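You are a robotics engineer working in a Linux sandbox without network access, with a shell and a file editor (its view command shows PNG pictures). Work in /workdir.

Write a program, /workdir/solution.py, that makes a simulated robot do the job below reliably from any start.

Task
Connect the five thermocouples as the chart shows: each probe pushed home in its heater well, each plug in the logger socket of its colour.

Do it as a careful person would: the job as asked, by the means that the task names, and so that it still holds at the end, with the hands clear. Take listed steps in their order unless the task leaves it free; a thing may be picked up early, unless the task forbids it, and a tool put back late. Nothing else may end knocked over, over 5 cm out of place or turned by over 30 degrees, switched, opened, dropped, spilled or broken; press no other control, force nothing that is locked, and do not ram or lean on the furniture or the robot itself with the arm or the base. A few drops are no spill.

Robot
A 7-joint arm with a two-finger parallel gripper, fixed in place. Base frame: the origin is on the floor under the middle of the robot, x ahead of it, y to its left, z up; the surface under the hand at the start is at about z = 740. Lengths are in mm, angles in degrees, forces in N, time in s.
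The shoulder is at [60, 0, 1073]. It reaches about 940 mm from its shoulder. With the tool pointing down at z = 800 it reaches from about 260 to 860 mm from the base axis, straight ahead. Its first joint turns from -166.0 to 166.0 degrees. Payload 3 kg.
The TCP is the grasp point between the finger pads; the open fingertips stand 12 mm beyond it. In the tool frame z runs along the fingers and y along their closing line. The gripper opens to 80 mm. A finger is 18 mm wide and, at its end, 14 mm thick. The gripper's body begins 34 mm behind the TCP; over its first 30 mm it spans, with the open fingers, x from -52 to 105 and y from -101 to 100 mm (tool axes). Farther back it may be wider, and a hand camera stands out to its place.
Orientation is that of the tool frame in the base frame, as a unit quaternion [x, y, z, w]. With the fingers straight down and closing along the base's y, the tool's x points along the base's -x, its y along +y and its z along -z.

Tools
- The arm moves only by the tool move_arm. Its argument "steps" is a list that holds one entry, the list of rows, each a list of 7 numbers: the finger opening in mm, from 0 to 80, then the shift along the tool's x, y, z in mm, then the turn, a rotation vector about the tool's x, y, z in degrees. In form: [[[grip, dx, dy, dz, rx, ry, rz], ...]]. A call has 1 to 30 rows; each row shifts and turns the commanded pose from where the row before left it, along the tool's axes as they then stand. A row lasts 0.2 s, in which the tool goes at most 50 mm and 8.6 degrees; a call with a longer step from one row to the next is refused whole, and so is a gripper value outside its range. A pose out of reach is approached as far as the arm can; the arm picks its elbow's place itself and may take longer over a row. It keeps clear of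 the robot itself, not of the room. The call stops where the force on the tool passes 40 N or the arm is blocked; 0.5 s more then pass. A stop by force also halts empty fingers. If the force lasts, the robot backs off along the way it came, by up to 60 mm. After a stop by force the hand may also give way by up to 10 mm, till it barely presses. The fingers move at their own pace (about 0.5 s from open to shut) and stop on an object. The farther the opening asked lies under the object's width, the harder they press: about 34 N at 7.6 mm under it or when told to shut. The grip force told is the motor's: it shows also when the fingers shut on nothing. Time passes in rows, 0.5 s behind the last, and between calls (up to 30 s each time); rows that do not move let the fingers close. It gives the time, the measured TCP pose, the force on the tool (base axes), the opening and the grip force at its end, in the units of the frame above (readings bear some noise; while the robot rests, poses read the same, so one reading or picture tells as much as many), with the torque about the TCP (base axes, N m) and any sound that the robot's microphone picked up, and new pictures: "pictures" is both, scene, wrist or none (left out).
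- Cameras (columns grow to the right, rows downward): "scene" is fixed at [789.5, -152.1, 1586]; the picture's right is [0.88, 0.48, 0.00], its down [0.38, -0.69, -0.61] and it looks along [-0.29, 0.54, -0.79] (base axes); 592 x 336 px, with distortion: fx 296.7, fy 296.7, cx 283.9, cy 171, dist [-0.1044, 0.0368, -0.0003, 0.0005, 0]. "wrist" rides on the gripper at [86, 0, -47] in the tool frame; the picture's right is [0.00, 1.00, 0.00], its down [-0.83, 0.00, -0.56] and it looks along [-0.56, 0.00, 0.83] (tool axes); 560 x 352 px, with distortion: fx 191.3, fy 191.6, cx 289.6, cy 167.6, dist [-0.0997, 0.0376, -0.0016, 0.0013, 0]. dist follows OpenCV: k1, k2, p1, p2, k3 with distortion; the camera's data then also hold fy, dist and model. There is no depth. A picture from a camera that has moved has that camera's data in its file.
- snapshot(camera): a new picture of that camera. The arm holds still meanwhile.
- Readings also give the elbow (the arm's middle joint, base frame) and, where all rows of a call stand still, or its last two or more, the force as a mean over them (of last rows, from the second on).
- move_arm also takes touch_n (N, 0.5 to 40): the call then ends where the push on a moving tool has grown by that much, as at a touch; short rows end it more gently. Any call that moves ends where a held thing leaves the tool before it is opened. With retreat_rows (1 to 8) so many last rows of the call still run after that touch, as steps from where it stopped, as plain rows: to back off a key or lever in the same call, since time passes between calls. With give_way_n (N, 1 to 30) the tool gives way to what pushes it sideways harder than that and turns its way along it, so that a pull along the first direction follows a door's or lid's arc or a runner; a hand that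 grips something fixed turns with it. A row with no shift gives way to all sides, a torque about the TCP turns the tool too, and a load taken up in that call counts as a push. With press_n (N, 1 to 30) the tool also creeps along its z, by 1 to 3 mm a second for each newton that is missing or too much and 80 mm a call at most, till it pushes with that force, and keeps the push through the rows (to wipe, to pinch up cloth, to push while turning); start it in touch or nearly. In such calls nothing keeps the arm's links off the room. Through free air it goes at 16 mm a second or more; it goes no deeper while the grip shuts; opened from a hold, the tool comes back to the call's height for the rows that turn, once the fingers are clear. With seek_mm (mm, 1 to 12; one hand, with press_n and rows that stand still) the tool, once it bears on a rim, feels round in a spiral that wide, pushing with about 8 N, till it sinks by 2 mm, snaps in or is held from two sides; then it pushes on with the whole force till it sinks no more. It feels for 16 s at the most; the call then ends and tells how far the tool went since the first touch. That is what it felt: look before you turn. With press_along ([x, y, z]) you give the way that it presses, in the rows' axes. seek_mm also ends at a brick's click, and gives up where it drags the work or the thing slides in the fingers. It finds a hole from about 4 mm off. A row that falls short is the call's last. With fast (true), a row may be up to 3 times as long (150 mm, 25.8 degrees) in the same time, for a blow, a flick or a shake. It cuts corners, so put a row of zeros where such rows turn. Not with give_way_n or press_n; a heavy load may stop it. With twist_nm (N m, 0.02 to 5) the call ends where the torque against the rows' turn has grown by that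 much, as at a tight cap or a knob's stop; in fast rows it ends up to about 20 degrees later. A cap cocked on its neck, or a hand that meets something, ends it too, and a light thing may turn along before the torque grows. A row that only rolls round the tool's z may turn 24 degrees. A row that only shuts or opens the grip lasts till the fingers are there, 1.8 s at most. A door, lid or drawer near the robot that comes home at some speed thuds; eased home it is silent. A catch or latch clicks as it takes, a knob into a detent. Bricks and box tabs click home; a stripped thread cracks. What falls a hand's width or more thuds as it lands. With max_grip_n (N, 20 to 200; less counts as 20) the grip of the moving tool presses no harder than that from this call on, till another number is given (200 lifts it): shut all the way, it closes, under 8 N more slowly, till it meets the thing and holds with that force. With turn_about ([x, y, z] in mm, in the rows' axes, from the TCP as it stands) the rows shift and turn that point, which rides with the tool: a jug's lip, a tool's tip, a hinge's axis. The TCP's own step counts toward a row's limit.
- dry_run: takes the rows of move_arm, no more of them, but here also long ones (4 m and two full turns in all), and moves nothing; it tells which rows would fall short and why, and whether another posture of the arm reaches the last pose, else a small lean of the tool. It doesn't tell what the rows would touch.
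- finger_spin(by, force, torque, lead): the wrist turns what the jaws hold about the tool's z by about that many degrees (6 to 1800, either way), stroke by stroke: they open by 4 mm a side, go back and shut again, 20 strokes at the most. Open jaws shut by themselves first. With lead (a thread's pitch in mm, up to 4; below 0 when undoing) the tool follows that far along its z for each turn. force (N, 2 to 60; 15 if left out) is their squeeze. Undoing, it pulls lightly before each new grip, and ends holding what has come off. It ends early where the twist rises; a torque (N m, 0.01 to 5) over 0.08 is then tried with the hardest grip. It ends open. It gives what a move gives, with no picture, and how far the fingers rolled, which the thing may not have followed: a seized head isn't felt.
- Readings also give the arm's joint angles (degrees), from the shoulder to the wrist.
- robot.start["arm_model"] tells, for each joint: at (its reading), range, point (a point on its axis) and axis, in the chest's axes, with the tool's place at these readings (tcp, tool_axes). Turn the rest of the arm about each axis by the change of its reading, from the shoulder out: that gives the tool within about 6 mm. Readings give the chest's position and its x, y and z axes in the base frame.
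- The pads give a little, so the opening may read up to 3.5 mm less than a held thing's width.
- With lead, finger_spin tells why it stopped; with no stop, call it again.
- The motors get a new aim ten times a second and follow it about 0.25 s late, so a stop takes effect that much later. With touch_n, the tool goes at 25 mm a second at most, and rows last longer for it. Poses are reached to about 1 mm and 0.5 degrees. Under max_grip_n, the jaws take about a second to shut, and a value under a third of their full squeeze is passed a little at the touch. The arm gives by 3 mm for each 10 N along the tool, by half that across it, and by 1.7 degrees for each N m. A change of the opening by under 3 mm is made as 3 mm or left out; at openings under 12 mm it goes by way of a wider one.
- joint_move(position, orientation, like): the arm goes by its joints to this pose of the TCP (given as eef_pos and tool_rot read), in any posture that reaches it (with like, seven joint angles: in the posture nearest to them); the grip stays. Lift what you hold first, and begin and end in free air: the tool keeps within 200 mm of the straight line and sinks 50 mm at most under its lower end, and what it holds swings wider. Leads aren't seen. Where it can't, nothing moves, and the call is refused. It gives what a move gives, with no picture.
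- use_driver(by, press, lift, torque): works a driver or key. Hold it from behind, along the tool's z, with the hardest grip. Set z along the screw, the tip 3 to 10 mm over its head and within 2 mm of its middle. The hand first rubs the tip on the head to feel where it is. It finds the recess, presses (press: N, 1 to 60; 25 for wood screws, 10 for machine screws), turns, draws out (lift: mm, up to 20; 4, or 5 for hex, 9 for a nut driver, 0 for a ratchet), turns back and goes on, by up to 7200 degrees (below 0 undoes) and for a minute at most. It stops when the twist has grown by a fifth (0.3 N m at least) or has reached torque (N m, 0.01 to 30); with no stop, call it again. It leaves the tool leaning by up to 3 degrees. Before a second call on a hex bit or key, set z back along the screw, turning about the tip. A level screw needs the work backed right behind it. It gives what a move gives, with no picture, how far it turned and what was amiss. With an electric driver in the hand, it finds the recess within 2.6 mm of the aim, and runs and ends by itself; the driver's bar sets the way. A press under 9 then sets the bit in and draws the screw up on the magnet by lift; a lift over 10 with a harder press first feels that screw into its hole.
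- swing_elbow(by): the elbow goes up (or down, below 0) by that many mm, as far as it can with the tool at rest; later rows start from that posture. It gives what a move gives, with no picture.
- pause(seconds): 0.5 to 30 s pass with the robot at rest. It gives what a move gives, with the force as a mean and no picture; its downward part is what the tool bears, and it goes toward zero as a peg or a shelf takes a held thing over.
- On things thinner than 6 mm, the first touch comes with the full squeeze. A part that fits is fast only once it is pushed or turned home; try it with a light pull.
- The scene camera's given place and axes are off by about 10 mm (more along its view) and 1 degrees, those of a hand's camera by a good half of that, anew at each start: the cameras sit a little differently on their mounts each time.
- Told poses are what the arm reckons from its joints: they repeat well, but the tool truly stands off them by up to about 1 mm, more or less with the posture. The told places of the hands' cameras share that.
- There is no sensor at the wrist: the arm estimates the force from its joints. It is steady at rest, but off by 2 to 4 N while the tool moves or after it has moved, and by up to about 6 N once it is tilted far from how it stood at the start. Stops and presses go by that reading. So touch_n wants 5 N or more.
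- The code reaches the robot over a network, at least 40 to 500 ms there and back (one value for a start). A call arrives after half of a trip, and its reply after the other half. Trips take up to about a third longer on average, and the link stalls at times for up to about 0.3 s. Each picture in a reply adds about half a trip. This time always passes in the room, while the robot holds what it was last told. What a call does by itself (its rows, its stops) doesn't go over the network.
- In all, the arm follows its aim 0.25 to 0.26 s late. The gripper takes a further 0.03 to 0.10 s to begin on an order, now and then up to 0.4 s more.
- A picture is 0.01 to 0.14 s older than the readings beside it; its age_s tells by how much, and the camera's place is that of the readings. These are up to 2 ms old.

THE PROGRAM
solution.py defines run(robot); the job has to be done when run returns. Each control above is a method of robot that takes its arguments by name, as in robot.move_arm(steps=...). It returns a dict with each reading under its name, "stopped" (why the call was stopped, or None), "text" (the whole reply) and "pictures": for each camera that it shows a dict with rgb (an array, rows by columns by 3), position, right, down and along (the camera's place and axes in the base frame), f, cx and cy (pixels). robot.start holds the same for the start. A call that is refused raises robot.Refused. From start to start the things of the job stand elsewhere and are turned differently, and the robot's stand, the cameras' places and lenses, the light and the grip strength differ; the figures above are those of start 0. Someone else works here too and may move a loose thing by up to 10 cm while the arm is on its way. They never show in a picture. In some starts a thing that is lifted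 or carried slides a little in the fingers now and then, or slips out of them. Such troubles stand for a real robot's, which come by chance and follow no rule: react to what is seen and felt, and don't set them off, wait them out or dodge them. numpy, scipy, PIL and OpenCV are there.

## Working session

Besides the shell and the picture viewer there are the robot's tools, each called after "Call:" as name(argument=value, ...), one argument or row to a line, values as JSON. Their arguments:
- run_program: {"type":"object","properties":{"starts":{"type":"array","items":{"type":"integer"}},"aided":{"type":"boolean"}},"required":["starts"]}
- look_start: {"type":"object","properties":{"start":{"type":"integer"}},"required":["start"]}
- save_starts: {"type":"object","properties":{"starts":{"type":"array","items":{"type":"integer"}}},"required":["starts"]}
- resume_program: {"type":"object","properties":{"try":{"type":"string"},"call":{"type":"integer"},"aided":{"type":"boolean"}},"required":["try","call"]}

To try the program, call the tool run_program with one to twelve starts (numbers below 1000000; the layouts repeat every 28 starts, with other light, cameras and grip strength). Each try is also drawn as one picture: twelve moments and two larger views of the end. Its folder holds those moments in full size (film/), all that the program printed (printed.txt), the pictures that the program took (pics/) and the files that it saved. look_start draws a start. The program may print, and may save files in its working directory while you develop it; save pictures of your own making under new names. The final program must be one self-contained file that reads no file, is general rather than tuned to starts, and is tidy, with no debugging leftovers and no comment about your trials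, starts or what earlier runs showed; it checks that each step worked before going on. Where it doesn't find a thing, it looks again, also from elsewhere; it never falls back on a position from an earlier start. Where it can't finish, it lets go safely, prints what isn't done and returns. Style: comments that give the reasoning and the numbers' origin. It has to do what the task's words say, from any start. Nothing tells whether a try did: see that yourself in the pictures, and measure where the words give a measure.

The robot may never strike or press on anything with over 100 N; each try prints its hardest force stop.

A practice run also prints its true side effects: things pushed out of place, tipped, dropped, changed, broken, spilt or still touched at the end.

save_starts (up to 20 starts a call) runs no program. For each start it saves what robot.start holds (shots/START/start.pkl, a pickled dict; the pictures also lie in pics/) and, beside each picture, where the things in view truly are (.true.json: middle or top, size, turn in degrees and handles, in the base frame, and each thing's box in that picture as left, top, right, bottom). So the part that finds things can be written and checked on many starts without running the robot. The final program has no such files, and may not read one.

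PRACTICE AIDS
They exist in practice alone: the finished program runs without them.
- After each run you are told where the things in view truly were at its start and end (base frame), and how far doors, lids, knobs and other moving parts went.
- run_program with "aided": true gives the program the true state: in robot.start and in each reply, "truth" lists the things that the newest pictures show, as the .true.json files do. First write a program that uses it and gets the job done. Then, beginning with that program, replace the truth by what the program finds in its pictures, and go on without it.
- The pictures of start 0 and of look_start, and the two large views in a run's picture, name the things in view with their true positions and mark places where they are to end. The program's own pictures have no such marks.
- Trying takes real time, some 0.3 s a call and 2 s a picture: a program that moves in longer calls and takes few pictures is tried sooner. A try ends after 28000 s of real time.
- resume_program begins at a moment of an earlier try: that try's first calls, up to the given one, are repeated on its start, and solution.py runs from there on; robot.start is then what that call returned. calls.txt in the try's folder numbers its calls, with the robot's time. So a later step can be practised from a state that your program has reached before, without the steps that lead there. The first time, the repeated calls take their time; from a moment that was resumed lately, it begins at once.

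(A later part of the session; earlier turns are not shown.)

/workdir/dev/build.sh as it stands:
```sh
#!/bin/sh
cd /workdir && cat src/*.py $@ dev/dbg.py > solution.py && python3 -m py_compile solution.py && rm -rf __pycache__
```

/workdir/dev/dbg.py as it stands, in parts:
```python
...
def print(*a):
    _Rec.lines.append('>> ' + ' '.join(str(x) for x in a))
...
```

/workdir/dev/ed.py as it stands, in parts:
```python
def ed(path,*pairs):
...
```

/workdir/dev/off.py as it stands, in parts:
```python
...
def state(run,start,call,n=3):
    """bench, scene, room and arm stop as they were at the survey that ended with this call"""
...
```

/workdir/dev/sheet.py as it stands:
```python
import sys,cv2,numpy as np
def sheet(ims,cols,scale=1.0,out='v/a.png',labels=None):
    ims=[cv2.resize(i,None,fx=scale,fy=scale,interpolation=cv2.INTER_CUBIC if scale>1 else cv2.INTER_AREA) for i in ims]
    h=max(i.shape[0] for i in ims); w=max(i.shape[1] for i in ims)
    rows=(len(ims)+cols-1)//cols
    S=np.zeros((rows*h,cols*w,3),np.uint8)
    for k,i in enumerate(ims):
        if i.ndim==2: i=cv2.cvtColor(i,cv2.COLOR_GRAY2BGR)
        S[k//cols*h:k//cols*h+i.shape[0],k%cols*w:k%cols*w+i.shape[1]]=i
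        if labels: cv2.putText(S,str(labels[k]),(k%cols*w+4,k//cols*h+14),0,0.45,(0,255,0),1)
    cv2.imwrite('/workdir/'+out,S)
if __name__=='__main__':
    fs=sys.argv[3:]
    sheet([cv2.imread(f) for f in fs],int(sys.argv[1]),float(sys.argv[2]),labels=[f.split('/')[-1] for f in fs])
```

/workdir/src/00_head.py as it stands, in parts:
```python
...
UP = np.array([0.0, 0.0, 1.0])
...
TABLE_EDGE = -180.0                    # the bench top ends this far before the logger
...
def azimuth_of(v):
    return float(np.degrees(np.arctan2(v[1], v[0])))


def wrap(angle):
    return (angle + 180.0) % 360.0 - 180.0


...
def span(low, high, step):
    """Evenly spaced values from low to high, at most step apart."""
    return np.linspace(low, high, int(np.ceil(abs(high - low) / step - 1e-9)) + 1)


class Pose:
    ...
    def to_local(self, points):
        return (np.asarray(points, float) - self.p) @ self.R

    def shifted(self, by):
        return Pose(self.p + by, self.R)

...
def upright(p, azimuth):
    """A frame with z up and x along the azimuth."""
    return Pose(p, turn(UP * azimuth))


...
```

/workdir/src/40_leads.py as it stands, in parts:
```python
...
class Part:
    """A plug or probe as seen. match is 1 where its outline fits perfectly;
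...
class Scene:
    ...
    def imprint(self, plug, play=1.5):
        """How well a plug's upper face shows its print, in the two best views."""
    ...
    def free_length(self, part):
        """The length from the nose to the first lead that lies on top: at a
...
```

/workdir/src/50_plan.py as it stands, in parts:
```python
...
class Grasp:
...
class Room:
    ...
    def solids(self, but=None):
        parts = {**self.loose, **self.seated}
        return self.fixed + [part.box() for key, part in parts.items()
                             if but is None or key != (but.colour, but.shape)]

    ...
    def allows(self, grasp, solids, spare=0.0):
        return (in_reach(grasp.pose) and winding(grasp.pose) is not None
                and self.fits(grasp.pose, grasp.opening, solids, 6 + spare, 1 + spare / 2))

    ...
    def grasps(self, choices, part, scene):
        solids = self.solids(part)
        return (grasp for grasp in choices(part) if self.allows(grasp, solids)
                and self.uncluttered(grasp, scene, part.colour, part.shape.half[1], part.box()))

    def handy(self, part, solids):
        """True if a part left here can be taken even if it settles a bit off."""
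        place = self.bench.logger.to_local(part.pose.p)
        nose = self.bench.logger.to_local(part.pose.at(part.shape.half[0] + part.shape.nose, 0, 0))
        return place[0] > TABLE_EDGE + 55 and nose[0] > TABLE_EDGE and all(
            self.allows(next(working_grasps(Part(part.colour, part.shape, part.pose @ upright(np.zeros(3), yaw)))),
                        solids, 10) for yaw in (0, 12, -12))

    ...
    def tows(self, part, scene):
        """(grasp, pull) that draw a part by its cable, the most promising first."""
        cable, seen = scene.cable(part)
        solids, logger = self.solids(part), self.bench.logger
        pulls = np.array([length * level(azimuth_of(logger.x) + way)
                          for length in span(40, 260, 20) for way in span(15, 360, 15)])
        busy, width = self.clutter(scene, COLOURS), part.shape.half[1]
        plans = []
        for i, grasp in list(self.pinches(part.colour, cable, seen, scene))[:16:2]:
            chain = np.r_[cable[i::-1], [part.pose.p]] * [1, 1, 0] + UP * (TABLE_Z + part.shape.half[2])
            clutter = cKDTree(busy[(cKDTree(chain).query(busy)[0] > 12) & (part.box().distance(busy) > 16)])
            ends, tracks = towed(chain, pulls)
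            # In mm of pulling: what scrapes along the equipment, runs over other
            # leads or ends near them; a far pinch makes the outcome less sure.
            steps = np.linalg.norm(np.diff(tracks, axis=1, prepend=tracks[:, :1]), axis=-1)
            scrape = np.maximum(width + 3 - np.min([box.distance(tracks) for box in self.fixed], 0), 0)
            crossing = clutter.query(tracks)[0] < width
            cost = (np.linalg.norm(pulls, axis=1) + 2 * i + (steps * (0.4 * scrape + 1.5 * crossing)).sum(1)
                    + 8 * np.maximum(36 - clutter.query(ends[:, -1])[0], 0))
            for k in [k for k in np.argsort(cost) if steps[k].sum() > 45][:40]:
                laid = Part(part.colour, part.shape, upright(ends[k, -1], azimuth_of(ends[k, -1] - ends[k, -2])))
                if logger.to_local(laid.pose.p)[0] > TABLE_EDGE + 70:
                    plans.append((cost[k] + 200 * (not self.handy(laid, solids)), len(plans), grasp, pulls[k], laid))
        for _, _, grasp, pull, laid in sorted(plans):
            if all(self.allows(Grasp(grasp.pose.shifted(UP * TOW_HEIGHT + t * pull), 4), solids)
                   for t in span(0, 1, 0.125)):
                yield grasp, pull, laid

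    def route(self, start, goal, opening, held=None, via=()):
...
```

```bash
cd /workdir; cat src/35_room.py src/40_leads.py; cat dev/off.py dev/t6.py dev/sm.sh dev/tr.sh
```

```text
# ---------------------------------------------------------------- room to move

class Box:
    """A solid between two corners in a frame."""

    def __init__(self, frame, low, high):
        low, high = np.array(low, float), np.array(high, float)
        self.pose = Pose(frame.to_world((low + high) / 2), frame.R)
        self.half = np.abs(high - low) / 2

    def distance(self, points):
        """From the surface; below 0 inside."""
        beyond = np.abs(self.pose.to_local(points)) - self.half
        return np.linalg.norm(np.maximum(beyond, 0), axis=-1) + np.minimum(beyond.max(-1), 0)

    def depth(self, eye, rays, margin=0.0):
        """How far each ray runs before it meets the box; inf if it misses."""
        start, way = self.pose.to_local(eye), rays @ self.pose.R + 1e-9
        near, far = -np.inf, np.inf
        for k in range(3):
            middle, half = -start[k] / way[..., k], (self.half[k] + margin) / np.abs(way[..., k])
            near, far = np.maximum(near, middle - half), np.minimum(far, middle + half)
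        return np.where((near < far) & (far > 0), near, np.inf)


def fixtures(bench):
    """The equipment as boxes."""
    depth, width, height = LOGGER_SIZE
    board = bench.chart @ Pose(np.zeros(3), turn([0, CHART_TILT, 0]))
    return {"logger": Box(bench.logger, (0, -width / 2, 0), (depth, width / 2, height)),
            "logger lugs": Box(bench.logger, (28, -152, 0), (54, 152, 5)),
            "cord outlet": Box(bench.logger, (depth, width / 2, 0), (depth + 42, width / 2 + 26, 8)),
            "heater base": Box(bench.heater, (-58, -129, 0), (51, 129, 42)),
            "heater lugs": Box(bench.heater, (-13, -152, 0), (13, 152, 5)),
            "heater": Box(bench.heater, (-39, -116, 0), (33, 116, WELL_HEIGHT)),
            "chart": Box(board, (-3, -215, 0), (110, 215, 305))}


def slab(xs, ys, z, step=11.0):
    return np.array([(x, y, z) for x in span(*xs, step) for y in span(*ys, step)])


def finger_points(opening):
    """The fingers in the tool frame; they thicken from 14 to 26 mm upward."""
    return np.concatenate([
        slab((-FINGER_HALF_WIDTH, FINGER_HALF_WIDTH), side * (opening / 2 + np.array([0, thick])), z, 7)
        for side in (1, -1) for z, thick in ((FINGER_TIP, 14), (3, 14), (-6, 15), (-20, 22), (-32, 26))])


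# The rest of the hand in the tool frame, in slices: the described envelope,
# filled in from scene pictures of the hand.
HAND_POINTS = np.concatenate(
    [slab((-half, half), (-102, 102), z)                                   # body
     for z, half in ((-34, 13), (-42, 20), (-56, 24), (-70, 26), (-85, 30), (-100, 32))]
    + [slab((-54, -25), (-21, 21), z) for z in (-44, -60, -75, -90)]       # cable box
    + [slab(xs, (-17, 17), z)                                              # camera
       for z, xs in ((-51, (98, 105)), (-61, (86, 110)), (-71, (72, 117)), (-88, (35, 95)))]
    + [slab((-50, 50), (-50, 50), z, 25) for z in (-125, -160, -200, -250)])   # wrist


def in_reach(pose):
    """The wrist joint lies 207 mm behind the TCP and 88 mm off the tool's
    axis (from arm_model); the stretched arm gets it 715 mm from the shoulder."""
    flange = pose.at(0, 0, -207) - SHOULDER
    along = flange @ pose.z
    return 190 < np.hypot(along, np.linalg.norm(flange - along * pose.z) - 88) < 695


def winding(pose):
    """The unwrapped heading at which the last joint (-209 to 119 degrees)
    gives this pose with some room to spare, or None. A hand that leans far
    gets the missing angle from the roll of the forearm."""
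    outward = azimuth_of(pose.at(0, 0, -207) - SHOULDER)
    heading, lean = heading_and_lean(pose.R)
    beyond = wrap(heading - outward - 21) - 24
    return outward + 45 + beyond if beyond > -156 or np.linalg.norm(lean) > 40 else None


def upright_stop(place, heading):
    """The nearest (pose, heading) with the fingers down that the arm can take."""
    outward = azimuth_of(place - SHOULDER)
    heading = float(np.clip(heading, outward - 108, outward + 198))
    pose = Pose(place, tool_axes(heading))
    while not in_reach(pose) and (pose.p - SHOULDER) @ level(outward) > 400:
        pose = pose.shifted(-10 * level(outward))
    return pose, heading


# ---------------------------------------------------------------- the leads

class Shape:
    """The coloured body of a plug or probe. Its frame lies in its middle,
    with x toward the metal nose (pins or tip) and the cable at the other end."""

    def __init__(self, name, half, nose, outline):
        self.name, self.half, self.nose = name, np.array(half), nose
        self.corners = np.array(outline, float)


RELIEF, CABLE_RADIUS, CABLE_LENGTH = 8.0, 1.75, 400.0
# Sizes from hand-camera pictures; the edges are rounded by about a millimetre.
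PLUG = Shape("plug", (17.0, 12.5, 6.5), 15.0,
             [np.multiply(signs, np.array([16.2, 11.7, 5.7]) + 0.8 * face)
              for signs in itertools.product((1, -1), repeat=3) for face in np.eye(3)])
PROBE = Shape("probe", (22.5, 7.0, 7.0), 36.0,
              [(end * x, r * np.cos(a), r * np.sin(a)) for end in (1, -1)
               for x, r in ((22.5, 6.2), (21.7, 7.0)) for a in np.radians(np.arange(0, 360, 15))])

# The top of a plug bears a + and the thermocouple type that goes with its
# colour: (white or dark ink, strokes), in mm with the pins pointing up.
PLUS = [[(-9, -8), (-1, -8)], [(-5, -12), (-5, -4)]]
LETTERS = {"black": (1, [[(-1, -1), (3, -1), (3, 8), (0, 10), (-4, 8)]]),
           "orange": (-1, [[(-4, 10), (-4, 0), (4, 10), (4, 0)]]),
           "yellow": (-1, [[(-4, -1), (-4, 10)], [(3, -1), (-2, 4), (4, 10)]]),
           "blue": (1, [[(-4, -1), (4, -1)], [(0, -1), (0, 10)]]),
           "purple": (1, [[(4, -1), (-4, -1), (-4, 10), (4, 10)], [(-4, 4.5), (3, 4.5)]])}
FREE_ENOUGH = 200.0


class Part:
    """A plug or probe as seen. match is 1 where its outline fits perfectly;
    free is the length from its nose on that no other lead lies on."""

    def __init__(self, colour, shape, pose, match=0.0):
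        self.colour, self.shape, self.pose, self.match = colour, shape, pose, match
        self.free = FREE_ENOUGH

    @property
    def tail(self):
        return self.pose.at(-self.shape.half[0] - RELIEF, 0, 0)

    def reversed(self):
        return Part(self.colour, self.shape, self.pose @ upright(np.zeros(3), 180), self.match)

    def box(self):
        return Box(self.pose, -self.shape.half - [RELIEF, 0, 0], self.shape.half)


class Sight:
    """One hand-camera view, sorted into how much each pixel looks like each
    lead (0 to 1; NaN where the view cannot tell)."""

    def __init__(self, view, bench):
        self.view = view
        rows, columns = view.rgb.shape[:2]
        pixels = np.dstack(np.meshgrid(np.arange(columns), np.arange(rows))).astype(float)
        flat = (pixels - view.centre) / view.focal
        for _ in range(6):
            flat += 0.8 * (pixels - view.distorted(flat)) / view.focal
        eye, rays = view.pose.p, np.dstack([flat, np.ones((rows, columns))]) @ view.pose.R.T

        def shows(box, margin):
            return np.isfinite(box.depth(eye, rays, margin))

        on = {name: shows(box, 2.0) for name, box in fixtures(bench).items()}
        inner = view.opening / 2
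        hand = shows(Box(view.tool, (-30, -104, -100), (20, 104, -34)), 1.0)
        for side in (1, -1):
            hand |= shows(Box(view.tool, (-10, side * inner, -9), (10, side * (inner + 14), 12)), 1.0)
            hand |= shows(Box(view.tool, (-10, side * (inner + 4), -34), (10, side * (inner + 27), -6)), 1.0)
        ground = bench.logger.to_local(
            eye + rays * ((eye[2] - TABLE_Z) / np.maximum(-rays[..., 2:], 1e-3)))
        near = (ground[..., 0] < 380) & (np.abs(ground[..., 1]) < 640)
        table = near & (ground[..., 0] > TABLE_EDGE) & ~hand & ~np.any(list(on.values()), 0)

        # The grey top gives the white balance and, smoothed, the local light.
        if table.mean() > 0.08:
            bench.grey = np.median(view.rgb[table], 0)
        rgb = view.rgb / bench.grey
        hue, chroma = hue_and_chroma(rgb)
        grey, strength = rgb.mean(-1), chroma / (rgb.max(-1) + 0.15)
        bare = np.float32(table & (strength < 0.1) & (grey > 0.6))
        light = ((cv2.GaussianBlur(grey * bare, (0, 0), 14) + 1e-3)
                 / (cv2.GaussianBlur(bare, (0, 0), 14) + 1e-3))
        self.rgb = rgb
        # Black has a third of the top's brightness; shadows keep over three quarters.
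        self.looks = {name: np.clip((strength - 0.07) / (SATURATIONS[name] - 0.07), 0, 1)
                      * np.clip((HUE_RANGES[name] - np.abs(wrap(hue - middle))) / 4 + 0.5, 0, 1)
                      for name, middle in HUES.items()}
        self.looks["black"] = (np.clip((0.82 - grey / light) / 0.38, 0, 1)
                               * np.clip((0.3 - strength) / 0.12, 0, 1))
        for name, image in self.looks.items():
            y = (2 - bench.socket_of[name]) * SOCKET_PITCH
            patch = Box(bench.logger, (0, y - 18, SOCKET_HEIGHT - 11), (0, y + 18, SOCKET_HEIGHT + 11))
            hidden = ~table if name == "black" else (on["chart"] & ~on["heater"]) | shows(patch, 1.5)
            image[hidden | hand] = np.nan
            self.looks[name] = np.float32(image)

    def sample(self, colour, pixels):
        rows, columns = self.rgb.shape[:2]
        inside = ((pixels >= 0) & (pixels <= [columns - 1, rows - 1])).all(-1)
        return np.where(inside, self.view.sample(pixels, self.looks[colour]), np.nan)

    def outline(self, shape, pose):
        """Points on the body's outline (in its frame), their pixels and normals."""
        corners = self.view.pixels(pose.to_world(shape.corners))
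        ring = cv2.convexHull(np.float32(corners), returnPoints=False).ravel()
        ring = np.r_[ring, ring[0]]
        sides = np.diff(corners[ring], axis=0)
        lengths = np.linalg.norm(sides, axis=1) + 1e-6
        around = np.r_[0, np.cumsum(lengths)]
        stations = (np.arange(64) + 0.5) / 64 * around[-1]
        points = np.stack([np.interp(stations, around, c) for c in shape.corners[ring].T], 1)
        side = np.searchsorted(around, stations) - 1
        normals = sides[side, ::-1] * [1, -1] / lengths[side, None]
        return points, self.view.pixels(pose.to_world(points)), normals

    def edges(self, part, reach):
        """Where the part's colour ends, within reach pixels of its outline:
        the outline's points, the edge pixels, the normals and the contrasts."""
        points, pixels, normals = self.outline(part.shape, part.pose)
        offsets = np.arange(-reach - 2.5, reach + 2.6, 0.5)
        profile = self.sample(part.colour, pixels[:, None] + offsets[:, None] * normals[:, None])
        windows = np.lib.stride_tricks.sliding_window_view(profile, 11, axis=1)
        steps = (windows * np.repeat([0.25, 0, -0.25], [4, 3, 4])).sum(-1)
        best = np.nan_to_num(steps - 0.03 * np.abs(offsets[5:-5]), nan=-9).argmax(1)
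        each = np.arange(len(best))
        falls = np.clip(-np.diff(windows[each, best], axis=1), 0, None) ** 2 + 1e-6
        shift = offsets[5 + best] + falls @ np.arange(-2.25, 2.5, 0.5) / falls.sum(1)
        known = np.isfinite(steps[:, steps.shape[1] // 2])
        return (points[known], (pixels + shift[:, None] * normals)[known], normals[known],
                np.clip(steps[each, best][known], 0, 1))


def fit_part(sights, guess, slack, reaches):
    """Moves a part till its outline lies on the edges seen. slack is how far
    the guess may be off along and about its own axes."""
    slack = np.array(slack, float)
    part, v = Part(guess.colour, guess.shape, guess.pose), np.zeros(6)

    def moved(v):
        return guess.pose @ Pose(v[:3], turn(v[3:]))

    for reach in reaches:
        found = [(sight.view, *sight.edges(part, reach)) for sight in sights]

        def misfit(v):
            pose = moved(v)
            return np.concatenate([((view.pixels(pose.to_world(points)) - edge) * normals).sum(1)
                                   for view, points, edge, normals, _ in found])

        contrast = np.concatenate([f[-1] for f in found])
        for _ in range(3):
            errors = misfit(v)
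            slopes = np.stack([(misfit(v + 0.01 * d) - errors) / 0.01 for d in np.eye(6)], 1)
            weights = contrast ** 2 / (1 + (errors / (0.25 * reach + 0.2)) ** 2)
            v = v - np.linalg.solve(slopes.T * weights @ slopes + np.diag(slack ** -2),
                                    slopes.T @ (weights * errors) + v / slack ** 2)
        part.pose = moved(v)
    contrast = np.concatenate([sight.edges(part, 0.5)[-1] for sight in sights])
    # An outline that is mostly hidden proves little.
    part.match = float(contrast.sum() / max(len(contrast), 32 * min(len(sights), 3)))
    return part


class Scene:
    """The leads as several views taken together show them."""

    def __init__(self, sights, bench):
        self.sights, self.bench = sights, bench

    def looks(self, colour, points, unknown=0.0, beside=None):
        """How much the points look like a lead in all views that show them
        (beside a box, if one is given). One view tells no depth, so above the
        table it takes two."""
        values = np.array([s.sample(colour, s.view.pixels(points)) for s in self.sights])
        if beside is not None:
            eyes = [s.view.pose.p for s in self.sights]
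            values[np.isfinite([beside.depth(eye, points - eye, 2.0) for eye in eyes])] = np.nan
        count = np.isfinite(values).sum(0)
        mean = np.nansum(np.sqrt(np.abs(values)), 0) / np.maximum(count, 1)
        return np.where(count > (points[..., 2] > TABLE_Z + 9), mean ** 2, unknown)

    def spots(self, colour, shape, height):
        """Poses of the most likely bodies lying level at this height."""
        step, logger = 2.0, self.bench.logger
        plane = grid(logger.at(0, 0, height), logger.x, logger.y,
                     span(TABLE_EDGE - 20, 330, step), span(-620, 620, step))
        seen = np.float32(self.looks(colour, plane))
        x, y = np.meshgrid(*[step * np.arange(-16, 17)] * 2)
        yaws, scores = np.arange(0, 180, 10), []
        for yaw in yaws:
            c, s, _ = level(yaw)
            beyond = np.maximum(abs(c * x + s * y) - shape.half[0], abs(c * y - s * x) - shape.half[1])
            # The middle of a plug is left out, as its letter is printed there.
            rim, around = (beyond < -0.5) & (beyond > -7.5), (beyond > 3) & (beyond < 7)
            scores.append(cv2.filter2D(seen, -1, np.float32(rim / rim.sum() - around / around.sum())))
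        scores = np.array(scores)
        for _ in range(8):
            k, row, column = np.unravel_index(scores.argmax(), scores.shape)
            if scores[k, row, column] < 0.3:
                return
            yield upright(plane[row, column], azimuth_of(logger.x) + yaws[k])
            alike = np.abs(wrap(2 * (yaws - yaws[k]))) < 90
            scores[alike[:, None, None] & (np.linalg.norm(plane - plane[row, column], axis=-1) < 18)] = 0

    def fit(self, colour, shape, pose):
        slack = (9, 9, 6, 2 if shape is PLUG else 0.01, 12 if pose.p[2] > TABLE_Z + 15 else 2, 20)
        part = fit_part(self.sights, Part(colour, shape, pose), slack, (4, 3, 2, 1.5))
        # Shading biases the height by up to 2.5 mm; what is that near the table lies on it.
        flat = upright(part.pose.p * [1, 1, 0] + UP * (TABLE_Z + shape.half[2]), azimuth_of(part.pose.x))
        if abs(part.pose.p[2] - flat.p[2]) < 3 and angle_between(part.pose.z, UP) < 4:
            part = fit_part(self.sights, Part(colour, shape, flat), (3, 3, 0.01, 0.01, 0.01, 3), (2, 1.5))
        return part

    def find(self, colour, shape):
        """The part on the table, else on top of the equipment, else None."""
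        other = PROBE if shape is PLUG else PLUG
        for floor in (0.0, LOGGER_SIZE[2], WELL_HEIGHT, 20.0, 41.0):
            spots = list(self.spots(colour, shape, floor + shape.half[2]))
            fits = [self.fit(colour, shape, pose) for pose in spots]
            if shape is PLUG:
                read = [(self.imprint(way), way) for part in fits if part.match > 0.35
                        for way in (part, part.reversed())]
                read = [(score + way.match, way) for score, way in read if score > MIN_IMPRINT]
                if read:
                    return max(read, key=lambda pair: pair[0])[1]
                on_edge = Pose(UP * (shape.half[1] - shape.half[2]), turn([90, 0, 0]))
                fits += [self.fit(colour, shape, pose @ on_edge) for pose in spots]
            for part in sorted(fits, key=lambda part: -part.match):
                if (part.match > MIN_MATCH and part.pose.p[2] > TABLE_Z + 2
                        and part.match > self.fit(colour, other, part.pose).match):
                    return max((part, part.reversed()), key=self.tail_evidence)
        return None

    def imprint(self, plug, play=1.5):
        """How well a plug's upper face shows its print, in the two best views."""
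        ink, letter = LETTERS[plug.colour]
        template = ink * lettering(PLUS + letter, (55, 39), 2, 4)
        face = grid(plug.pose.at(0, 0, PLUG.half[2]), -plug.pose.y, -plug.pose.x,
                    span(-9.5 - play, 9.5 + play, 0.5), span(-13.5 - play, 13.5 + play, 0.5))
        return float(np.mean(sorted(best_match(s.view.at(face).mean(-1), template)[0]
                                    for s in self.sights)[-2:]))

    def tail_evidence(self, part):
        """The body is the same both ways; the black strain relief and the
        cable behind it mark its back end."""
        relief = part.tail + part.pose.x * np.array([[2.0], [4.0]])
        return self.looks("black", relief, 0.4).mean() + 3 * self.follow(part, 60)[1].mean()

    def follow(self, part, length):
        """Traces the cable from a part in 5 mm steps, keeping the 150 best
        smooth curves. Returns the best one and how well each point is seen."""
        step, lowest = 5.0, TABLE_Z + CABLE_RADIUS
        bends = np.radians([(a, b) for a in (-30, -16, -7, 0, 7, 16, 30) for b in (-22, -8, 0, 8, 22)])
        paths, ways = part.tail[None, None], -part.pose.x[None]
        seen, totals = np.ones((1, 1)), np.zeros(1)
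        for _ in range(int(length / step)):
            left = np.cross(UP + 1e-3, ways)
            left /= np.linalg.norm(left, axis=1, keepdims=True)
            turned = (ways[:, None] + bends[:, :1] * left[:, None]
                      + bends[:, 1:] * np.cross(ways, left)[:, None]).reshape(-1, 3)
            parent = np.repeat(np.arange(len(ways)), len(bends))
            ends = paths[parent, -1]
            turned[:, 2] = np.maximum(turned[:, 2], (lowest - ends[:, 2]) / step)
            turned /= np.linalg.norm(turned, axis=1, keepdims=True)
            ends = ends + step * turned
            looks = self.looks(part.colour, ends, 0.12)
            gain = (np.sqrt(looks) - 2.0 * (1 - (turned * ways[parent]).sum(1))
                    - 0.012 * np.minimum(ends[:, 2] - lowest, 6))
            order = np.argsort(-(totals[parent] + gain))
            cells = np.round(np.c_[ends / 1.5, turned * 4][order]) @ (41.0 ** np.arange(6))
            keep = order[np.sort(np.unique(cells, return_index=True)[1])[:150]]
            paths = np.concatenate([paths[parent[keep]], ends[keep, None]], 1)
            seen = np.c_[seen[parent[keep]], looks[keep]]
            ways, totals = turned[keep], totals[parent[keep]] + gain[keep]
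        return paths[0], seen[0]

    def cable(self, part):
        """The cable from a part, up to where 40 mm of it are not seen."""
        points, seen = self.follow(part, CABLE_LENGTH - 30)
        good = np.flatnonzero(seen > 0.2)
        gaps = np.flatnonzero(np.diff(good) > 8)
        last = good[gaps[0] if len(gaps) else -1]
        return points[:last + 1], seen[:last + 1]

    def free_length(self, part):
        """The length from the nose to the first lead that lies on top: at a
        crossing the upper colour is the one seen."""
        half, nose = part.shape.half, part.shape.nose
        xs = span(half[0] + nose, -half[0] - RELIEF, 1.0)
        ridge = part.pose.p + xs[:, None] * part.pose.x + UP * np.where(abs(xs) < half[0], half[2] + 2, 4)[:, None]
        cable, _ = self.follow(part, FREE_ENOUGH - len(xs))
        stations = span(0, len(cable) - 1, 0.2)
        line = np.r_[ridge, np.stack([np.interp(stations, np.arange(len(cable)), c) for c in cable.T], 1) + UP]
        others = {name: self.looks(name, line) for name in COLOURS if name != part.colour}
        if "black" in others:
            others["black"][:len(xs) + 3] = 0      # print, relief and shadows are dark, too
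        above = np.flatnonzero(np.max(list(others.values()), 0) > self.looks(part.colour, line) + 0.3)
        return float(above[0]) if len(above) else FREE_ENOUGH


import sys,pickle,glob,json,time
sys.path.insert(0,'/workdir/dev')
from sheet import sheet
for _f in sorted(glob.glob('/workdir/src/*.py')): exec(compile(open(_f).read(),_f,'exec'))
def load(run,start='*'):
    L=pickle.load(open(glob.glob(f'/workdir/runs/{int(run):03d}_start{start}/log.pkl')[0],'rb'))
    for _,_,rep in L:
        for p in (rep.get('pictures') or {}).values():
            if 'png' in p: p['rgb']=cv2.imdecode(p['png'],1)
    return L
def wview(rep,mount=None):
    return View(rep['pictures']['wrist'],mount,Pose(rep['eef_pos'],Rotation.from_quat(rep['tool_rot']).as_matrix()),rep['gripper_width'])
def bgr(a): return np.uint8(np.clip(a,0,255))[...,::-1].copy()
class Replay:
    """Feeds logged replies back, to rebuild Arm and Bench offline."""
    class Refused(Exception): pass
    def __init__(s,L): s.L=L; s.start=L[0][2]; s.i=0
    def __getattr__(s,name):
        def call(**kw):
            s.i+=1; assert s.L[s.i][0]==name,(s.i,name,s.L[s.i][0]); return s.L[s.i][2]
        return call
def bench_of(run,start):
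    import os,types
    f=f'/workdir/dev/cache/b{run}_{start}.pkl'; L=load(run,start)
    if not os.path.exists(f):
        arm=Arm(Replay(L)); b=Bench(arm)
        pickle.dump({k:(v.p,v.R) if isinstance(v,Pose) else v for k,v in dict(logger=b.logger,heater=b.heater,chart=b.chart,socket_of=b.socket_of,well_of=b.well_of,mount=arm.mount).items()},open(f,'wb'))
    d=pickle.load(open(f,'rb'))
    return L,types.SimpleNamespace(**{k:Pose(*v) if isinstance(v,tuple) else v for k,v in d.items()})
BGR=dict(black=(0,255,0),yellow=(0,255,255),orange=(0,128,255),blue=(255,128,0),purple=(255,0,200))
def paint(s):
    im=np.zeros(s.rgb.shape)
    for c,e in s.looks.items(): im+=np.nan_to_num(e)[...,None]*BGR[c]
    im+=np.isnan(s.looks['black'])[...,None]*40+np.isnan(s.looks['blue'])[...,None]*40
    return np.uint8(np.clip(im,0,255))
def draw(s,parts=(),cables=(),k=2):
    im=cv2.resize(bgr(s.view.rgb),None,fx=k,fy=k,interpolation=cv2.INTER_CUBIC)
    P=lambda q:np.int32(np.round(((np.clip(q,-999,1999)+.5)*k-.5)*8))
    for p in parts:
        if p is None: continue
        cv2.polylines(im,[P(s.outline(p.shape,p.pose)[1])],True,(0,255,0),1,cv2.LINE_AA,3)
        cv2.polylines(im,[P(s.view.pixels(p.pose.to_world([[p.shape.half[0],0,0],[p.shape.half[0]+p.shape.nose,0,0]])))],False,(0,0,255),1,cv2.LINE_AA,3)
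    for c in cables:
        for q in P(s.view.pixels(c)): cv2.circle(im,tuple(map(int,q)),8,(255,255,255),-1,cv2.LINE_AA,3)
    return im
def debug(*a): pass
def truly(*a): return ''
PICTURES='wrist'
def pose_of(r): return Pose(r['eef_pos'],Rotation.from_quat(r['tool_rot']).as_matrix())
def state(run,start,call,n=3):
    """bench, scene, room and arm stop as they were at the survey that ended with this call"""
    import re
    L,b=bench_of(run,start)
    idx=[i for i in range(call+1) if (L[i][2].get('pictures') or {}).get('wrist') and not (i+1<=call and L[i+1][0]=='joint_move')][-n:]
    sc=Scene([Sight(wview(L[i][2],b.mount),b) for i in idx],b); room=Room(b); k=None; c=0
    for l in open(glob.glob(f'/workdir/runs/{int(run):03d}_start{start}/trace.txt')[0]):
        if l[0].isdigit(): c=int(l.split()[0])
        if c>call: break
        if l.startswith('>> =='): w=l.split(); k=(w[2],PLUG if w[3]=='plug' else PROBE)
        if l.startswith('>> pushed') and 'snap' in l: room.seated[k]=room.seat(*k)
    for key in itertools.product(COLOURS,(PLUG,PROBE)):
        if key not in room.seated:
            p=sc.find(*key)
            if p: room.loose[key]=p
    P=pose_of(L[call][2])
    return L,b,sc,room,(P,winding(P)),room.loose.get(k)
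from off import *
for st in map(int,sys.argv[1:]):
    L,b=bench_of(9,st)
    R=[r for n,k,r in L if (r.get('pictures') or {}).get('wrist')]
    sc=Scene([Sight(wview(r,b.mount),b) for r in (R[1],R[-2],R[-1])],b); room=Room(b)
    for k in itertools.product(COLOURS,(PLUG,PROBE)):
        p=sc.find(*k)
        if p: room.loose[k]=p
    for k,p in room.loose.items():
        t=time.time(); s=''
        g=next(room.grasps(working_grasps,p,sc),None)
        if g: s='direct %.0f h=%.1f'%(g.opening,g.pose.p[2]-740)
        else:
            s='allowed' if any(room.allows(g,room.solids(p)) for g in working_grasps(p)) else ''
            g=next(room.grasps(moving_grasps,p,sc),None)
            if g and k[1] is PROBE:
                l,ch=next(room.resting_places(p,sc)); s+=' shift %s %s'%(b.logger.to_local(l.pose.p).round(),ch)
            else:
                g,pull=next(room.tows(p,sc),(None,None))
                s+=' NONE' if g is None else ' tow %s %s'%(b.logger.to_local(g.pose.p).round(),(pull@b.logger.R).round())
        print(st,k[0],k[1].name,b.logger.to_local(p.pose.p).round(),round(azimuth_of(p.pose.x)-45),s,'%.1fs'%(time.time()-t))
#!/bin/sh
# short summary of a run: only steps and troubles
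for d in /workdir/runs/$1*; do [ -n "$2" ] && [ "${d##*_start}" != "$2" ] && continue; echo "--- ${d##*/}"; awk '/^[0-9]+ /{n=$1} /^>>/{ if ($2!="held" && $2!="hover" && $2!="entered") print n, substr($0,4,110)}' $d/trace.txt | sed 's/  */ /g; s/\. / /g; s/\.\]/]/g; s/\[ /[/g; s/ y[-0-9.]* t/ t/'; done
#!/bin/sh
# tr.sh RUN_DIR_PREFIX [from to] : prints only notes and stops, or a range of calls
f=$(ls -d /workdir/runs/$1*)/trace.txt
if [ -z "$2" ]; then awk '/^[0-9]+ /{n=$1} /^>>/{print n, substr($0,4,170)} /stopped|Error|Trouble/{ if ($0 !~ /changed by/ && $0 !~ /^>>/) print substr($0,1,230)}' $f
else awk -v a=$2 -v b=$3 '/^[0-9]+ /{n=$1} n>=a && n<=b' $f | sed "s/move_arm //; s/'pictures': //; s/ real=[0-9]*//" | cut -c1-200; fi
```

View /workdir/start0/pics/000_scene.png

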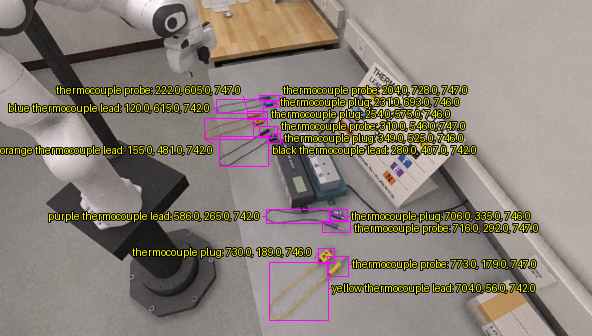

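```bash
cd /workdir/dev; cat > t9.py <<'E'
from off import *
for a in sys.argv[1:]:
    run,st,call=map(int,a.split(':'))
    L,b,sc,room,here,p=state(run,st,call)
    print(a,p.colour,p.shape.name,b.logger.to_local(p.pose.p).round(),round(azimuth_of(p.pose.x)-45),'free',sc.free_length(p),'imp',round(sc.imprint(p),2))
    t=time.time()
    print('  direct',len(list(room.grasps(working_grasps,p,sc))))
    for g,pull,laid in itertools.islice(room.tows(p,sc),3):
        print('  tow',b.logger.to_local(g.pose.p).round(),(pull@b.logger.R).round(),'->',b.logger.to_local(laid.pose.p).round(),round(wrap(azimuth_of(laid.pose.x)-45)),room.handy(laid,room.solids(p)))
    print('  %.1fs'%(time.time()-t))
E
python3 t9.py 13:0:93 13:7:21 13:4:21 13:5:24
```

```text
13:0:93 purple plug [ 136. -191.    7.] -38 free 200.0 imp 0.94
  direct 0
  tow [ -66. -116.   12.] [-30. -52.   0.] -> [  96. -168.    7.] -19 False
  tow [ -66. -116.   12.] [-0. 60.  0.] -> [  94. -167.    7.] -18 False
  tow [ -66. -116.   12.] [-42. -42.   0.] -> [  92. -166.    7.] -18 False
  0.8s
13:7:21 black plug [ 78. 184.   7.] -8 free 200.0 imp 0.92
  direct 0
  tow [ -0. 194.  12.] [-42. -42.   0.] -> [ 24. 189.   7.] 6 False
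  tow [ -0. 194.  12.] [-30. -52.   0.] -> [ 27. 188.   7.] 8 False
  tow [ -0. 194.  12.] [-16.  58.   0.] -> [ 28. 193.   7.] -22 False
  1.0s
13:4:21 black plug [155. 192.   7.] -7 free 200.0 imp 0.94
  direct 0
  tow [ 16. 208.  12.] [-42.  42.   0.] -> [ 98. 199.   7.] -6 False
  tow [ 16. 208.  12.] [-52.  30.   0.] -> [ 96. 199.   7.] -6 False
  tow [ 16. 208.  12.] [-58.  16.   0.] -> [ 95. 199.   7.] -6 False
  1.0s
13:5:24 black plug [111. 174.  10.] 22 free 200.0 imp 0.77
  direct 0
  tow [-62. 137.  12.] [  0. -60.   0.] -> [ 64. 164.   7.] 12 False
  tow [-82. 134.  12.] [-16.  58.   0.] -> [ 66. 165.   7.] 11 False
  tow [-62. 137.  12.] [-30.  52.   0.] -> [ 63. 164.   7.] 12 False
  0.9s
```

```bash
cd /workdir/dev; cat ed.py; python3 - <<'E'
from ed import ed
ed('50','''            for k in [k for k in np.argsort(cost) if steps[k].sum() > 45][:40]:
                laid = Part(part.colour, part.shape, upright(ends[k, -1], azimuth_of(ends[k, -1] - ends[k, -2])))
                if logger.to_local(laid.pose.p)[0] > TABLE_EDGE + 70:
                    plans.append((cost[k] + 200 * (not self.handy(laid, solids)), len(plans), grasp, pulls[k], laid))
        for _, _, grasp, pull, laid in sorted(plans):
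            if all(self.allows(Grasp(grasp.pose.shifted(UP * TOW_HEIGHT + t * pull), 4), solids)
                   for t in span(0, 1, 0.125)):
                yield grasp, pull, laid
''','''            for k in np.flatnonzero((steps.sum(1) > 45) & (logger.to_local(ends[:, -1])[:, 0] > TABLE_EDGE + 70)):
                # Needing a second tow is as bad as 250 mm more.
                plans += [(cost[k] + 250 * (not final), final, grasp, pulls[k], ends[k]) for final in (True, False)]
        for _, final, grasp, pull, chain in sorted(plans, key=lambda plan: plan[0]):
            laid = Part(part.colour, part.shape, upright(chain[-1], azimuth_of(chain[-1] - chain[-2])))
            if final == self.handy(laid, solids) and all(
                    self.allows(Grasp(grasp.pose.shifted(UP * TOW_HEIGHT + t * pull), 4), solids)
                    for t in span(0, 1, 0.125)):
                yield grasp, pull, laid
''')
E
python3 t9.py 13:0:93 13:7:21 13:4:21 13:5:24
```

```text
def ed(path,*pairs):
    import glob
    p=glob.glob('/workdir/src/'+path+'*')[0] if not path.startswith('/') else path
    s=open(p).read()
    for a,b in zip(pairs[::2],pairs[1::2]):
        assert s.count(a)==1,(s.count(a),a)
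        s=s.replace(a,b)
    open(p,'w').write(s)
13:0:93 purple plug [ 136. -191.    7.] -38 free 200.0 imp 0.94
  direct 0
  tow [ -66. -116.   12.] [-30. -52.   0.] -> [  96. -168.    7.] -19 False
  tow [ -66. -116.   12.] [-0. 60.  0.] -> [  94. -167.    7.] -18 False
  tow [ -66. -116.   12.] [-42. -42.   0.] -> [  92. -166.    7.] -18 False
  0.9s
13:7:21 black plug [ 78. 184.   7.] -8 free 200.0 imp 0.92
  direct 0
  tow [-60. 203.  12.] [ -0. 120.   0.] -> [-21. 202.   7.] -25 True
  tow [-60. 203.  12.] [-31. 116.   0.] -> [-27. 203.   7.] -25 True
  tow [-60. 203.  12.] [-60. 104.   0.] -> [-32. 203.   7.] -23 True
  1.1s
13:4:21 black plug [155. 192.   7.] -7 free 200.0 imp 0.94
  direct 0
  tow [-60. 223.  12.] [-100.  173.    0.] -> [-31. 224.   7.] -27 True
  tow [-23. 210.  12.] [-47. 174.   0.] -> [ -1. 224.   7.] -36 True
  tow [-60. 223.  12.] [  0. 200.   0.] -> [-16. 221.   7.] -30 True
  1.5s
13:5:24 black plug [111. 174.  10.] 22 free 200.0 imp 0.77
  direct 0
  tow [-102.  137.   12.] [-141.  141.    0.] -> [-74. 147.   7.] -10 True
  tow [-62. 137.  12.] [  0. -60.   0.] -> [ 64. 164.   7.] 12 False
  tow [-82. 134.  12.] [-16.  58.   0.] -> [ 66. 165.   7.] 11 False
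  1.3s
```

```bash
cd /workdir; dev/build.sh
```

```text
(no output)
```

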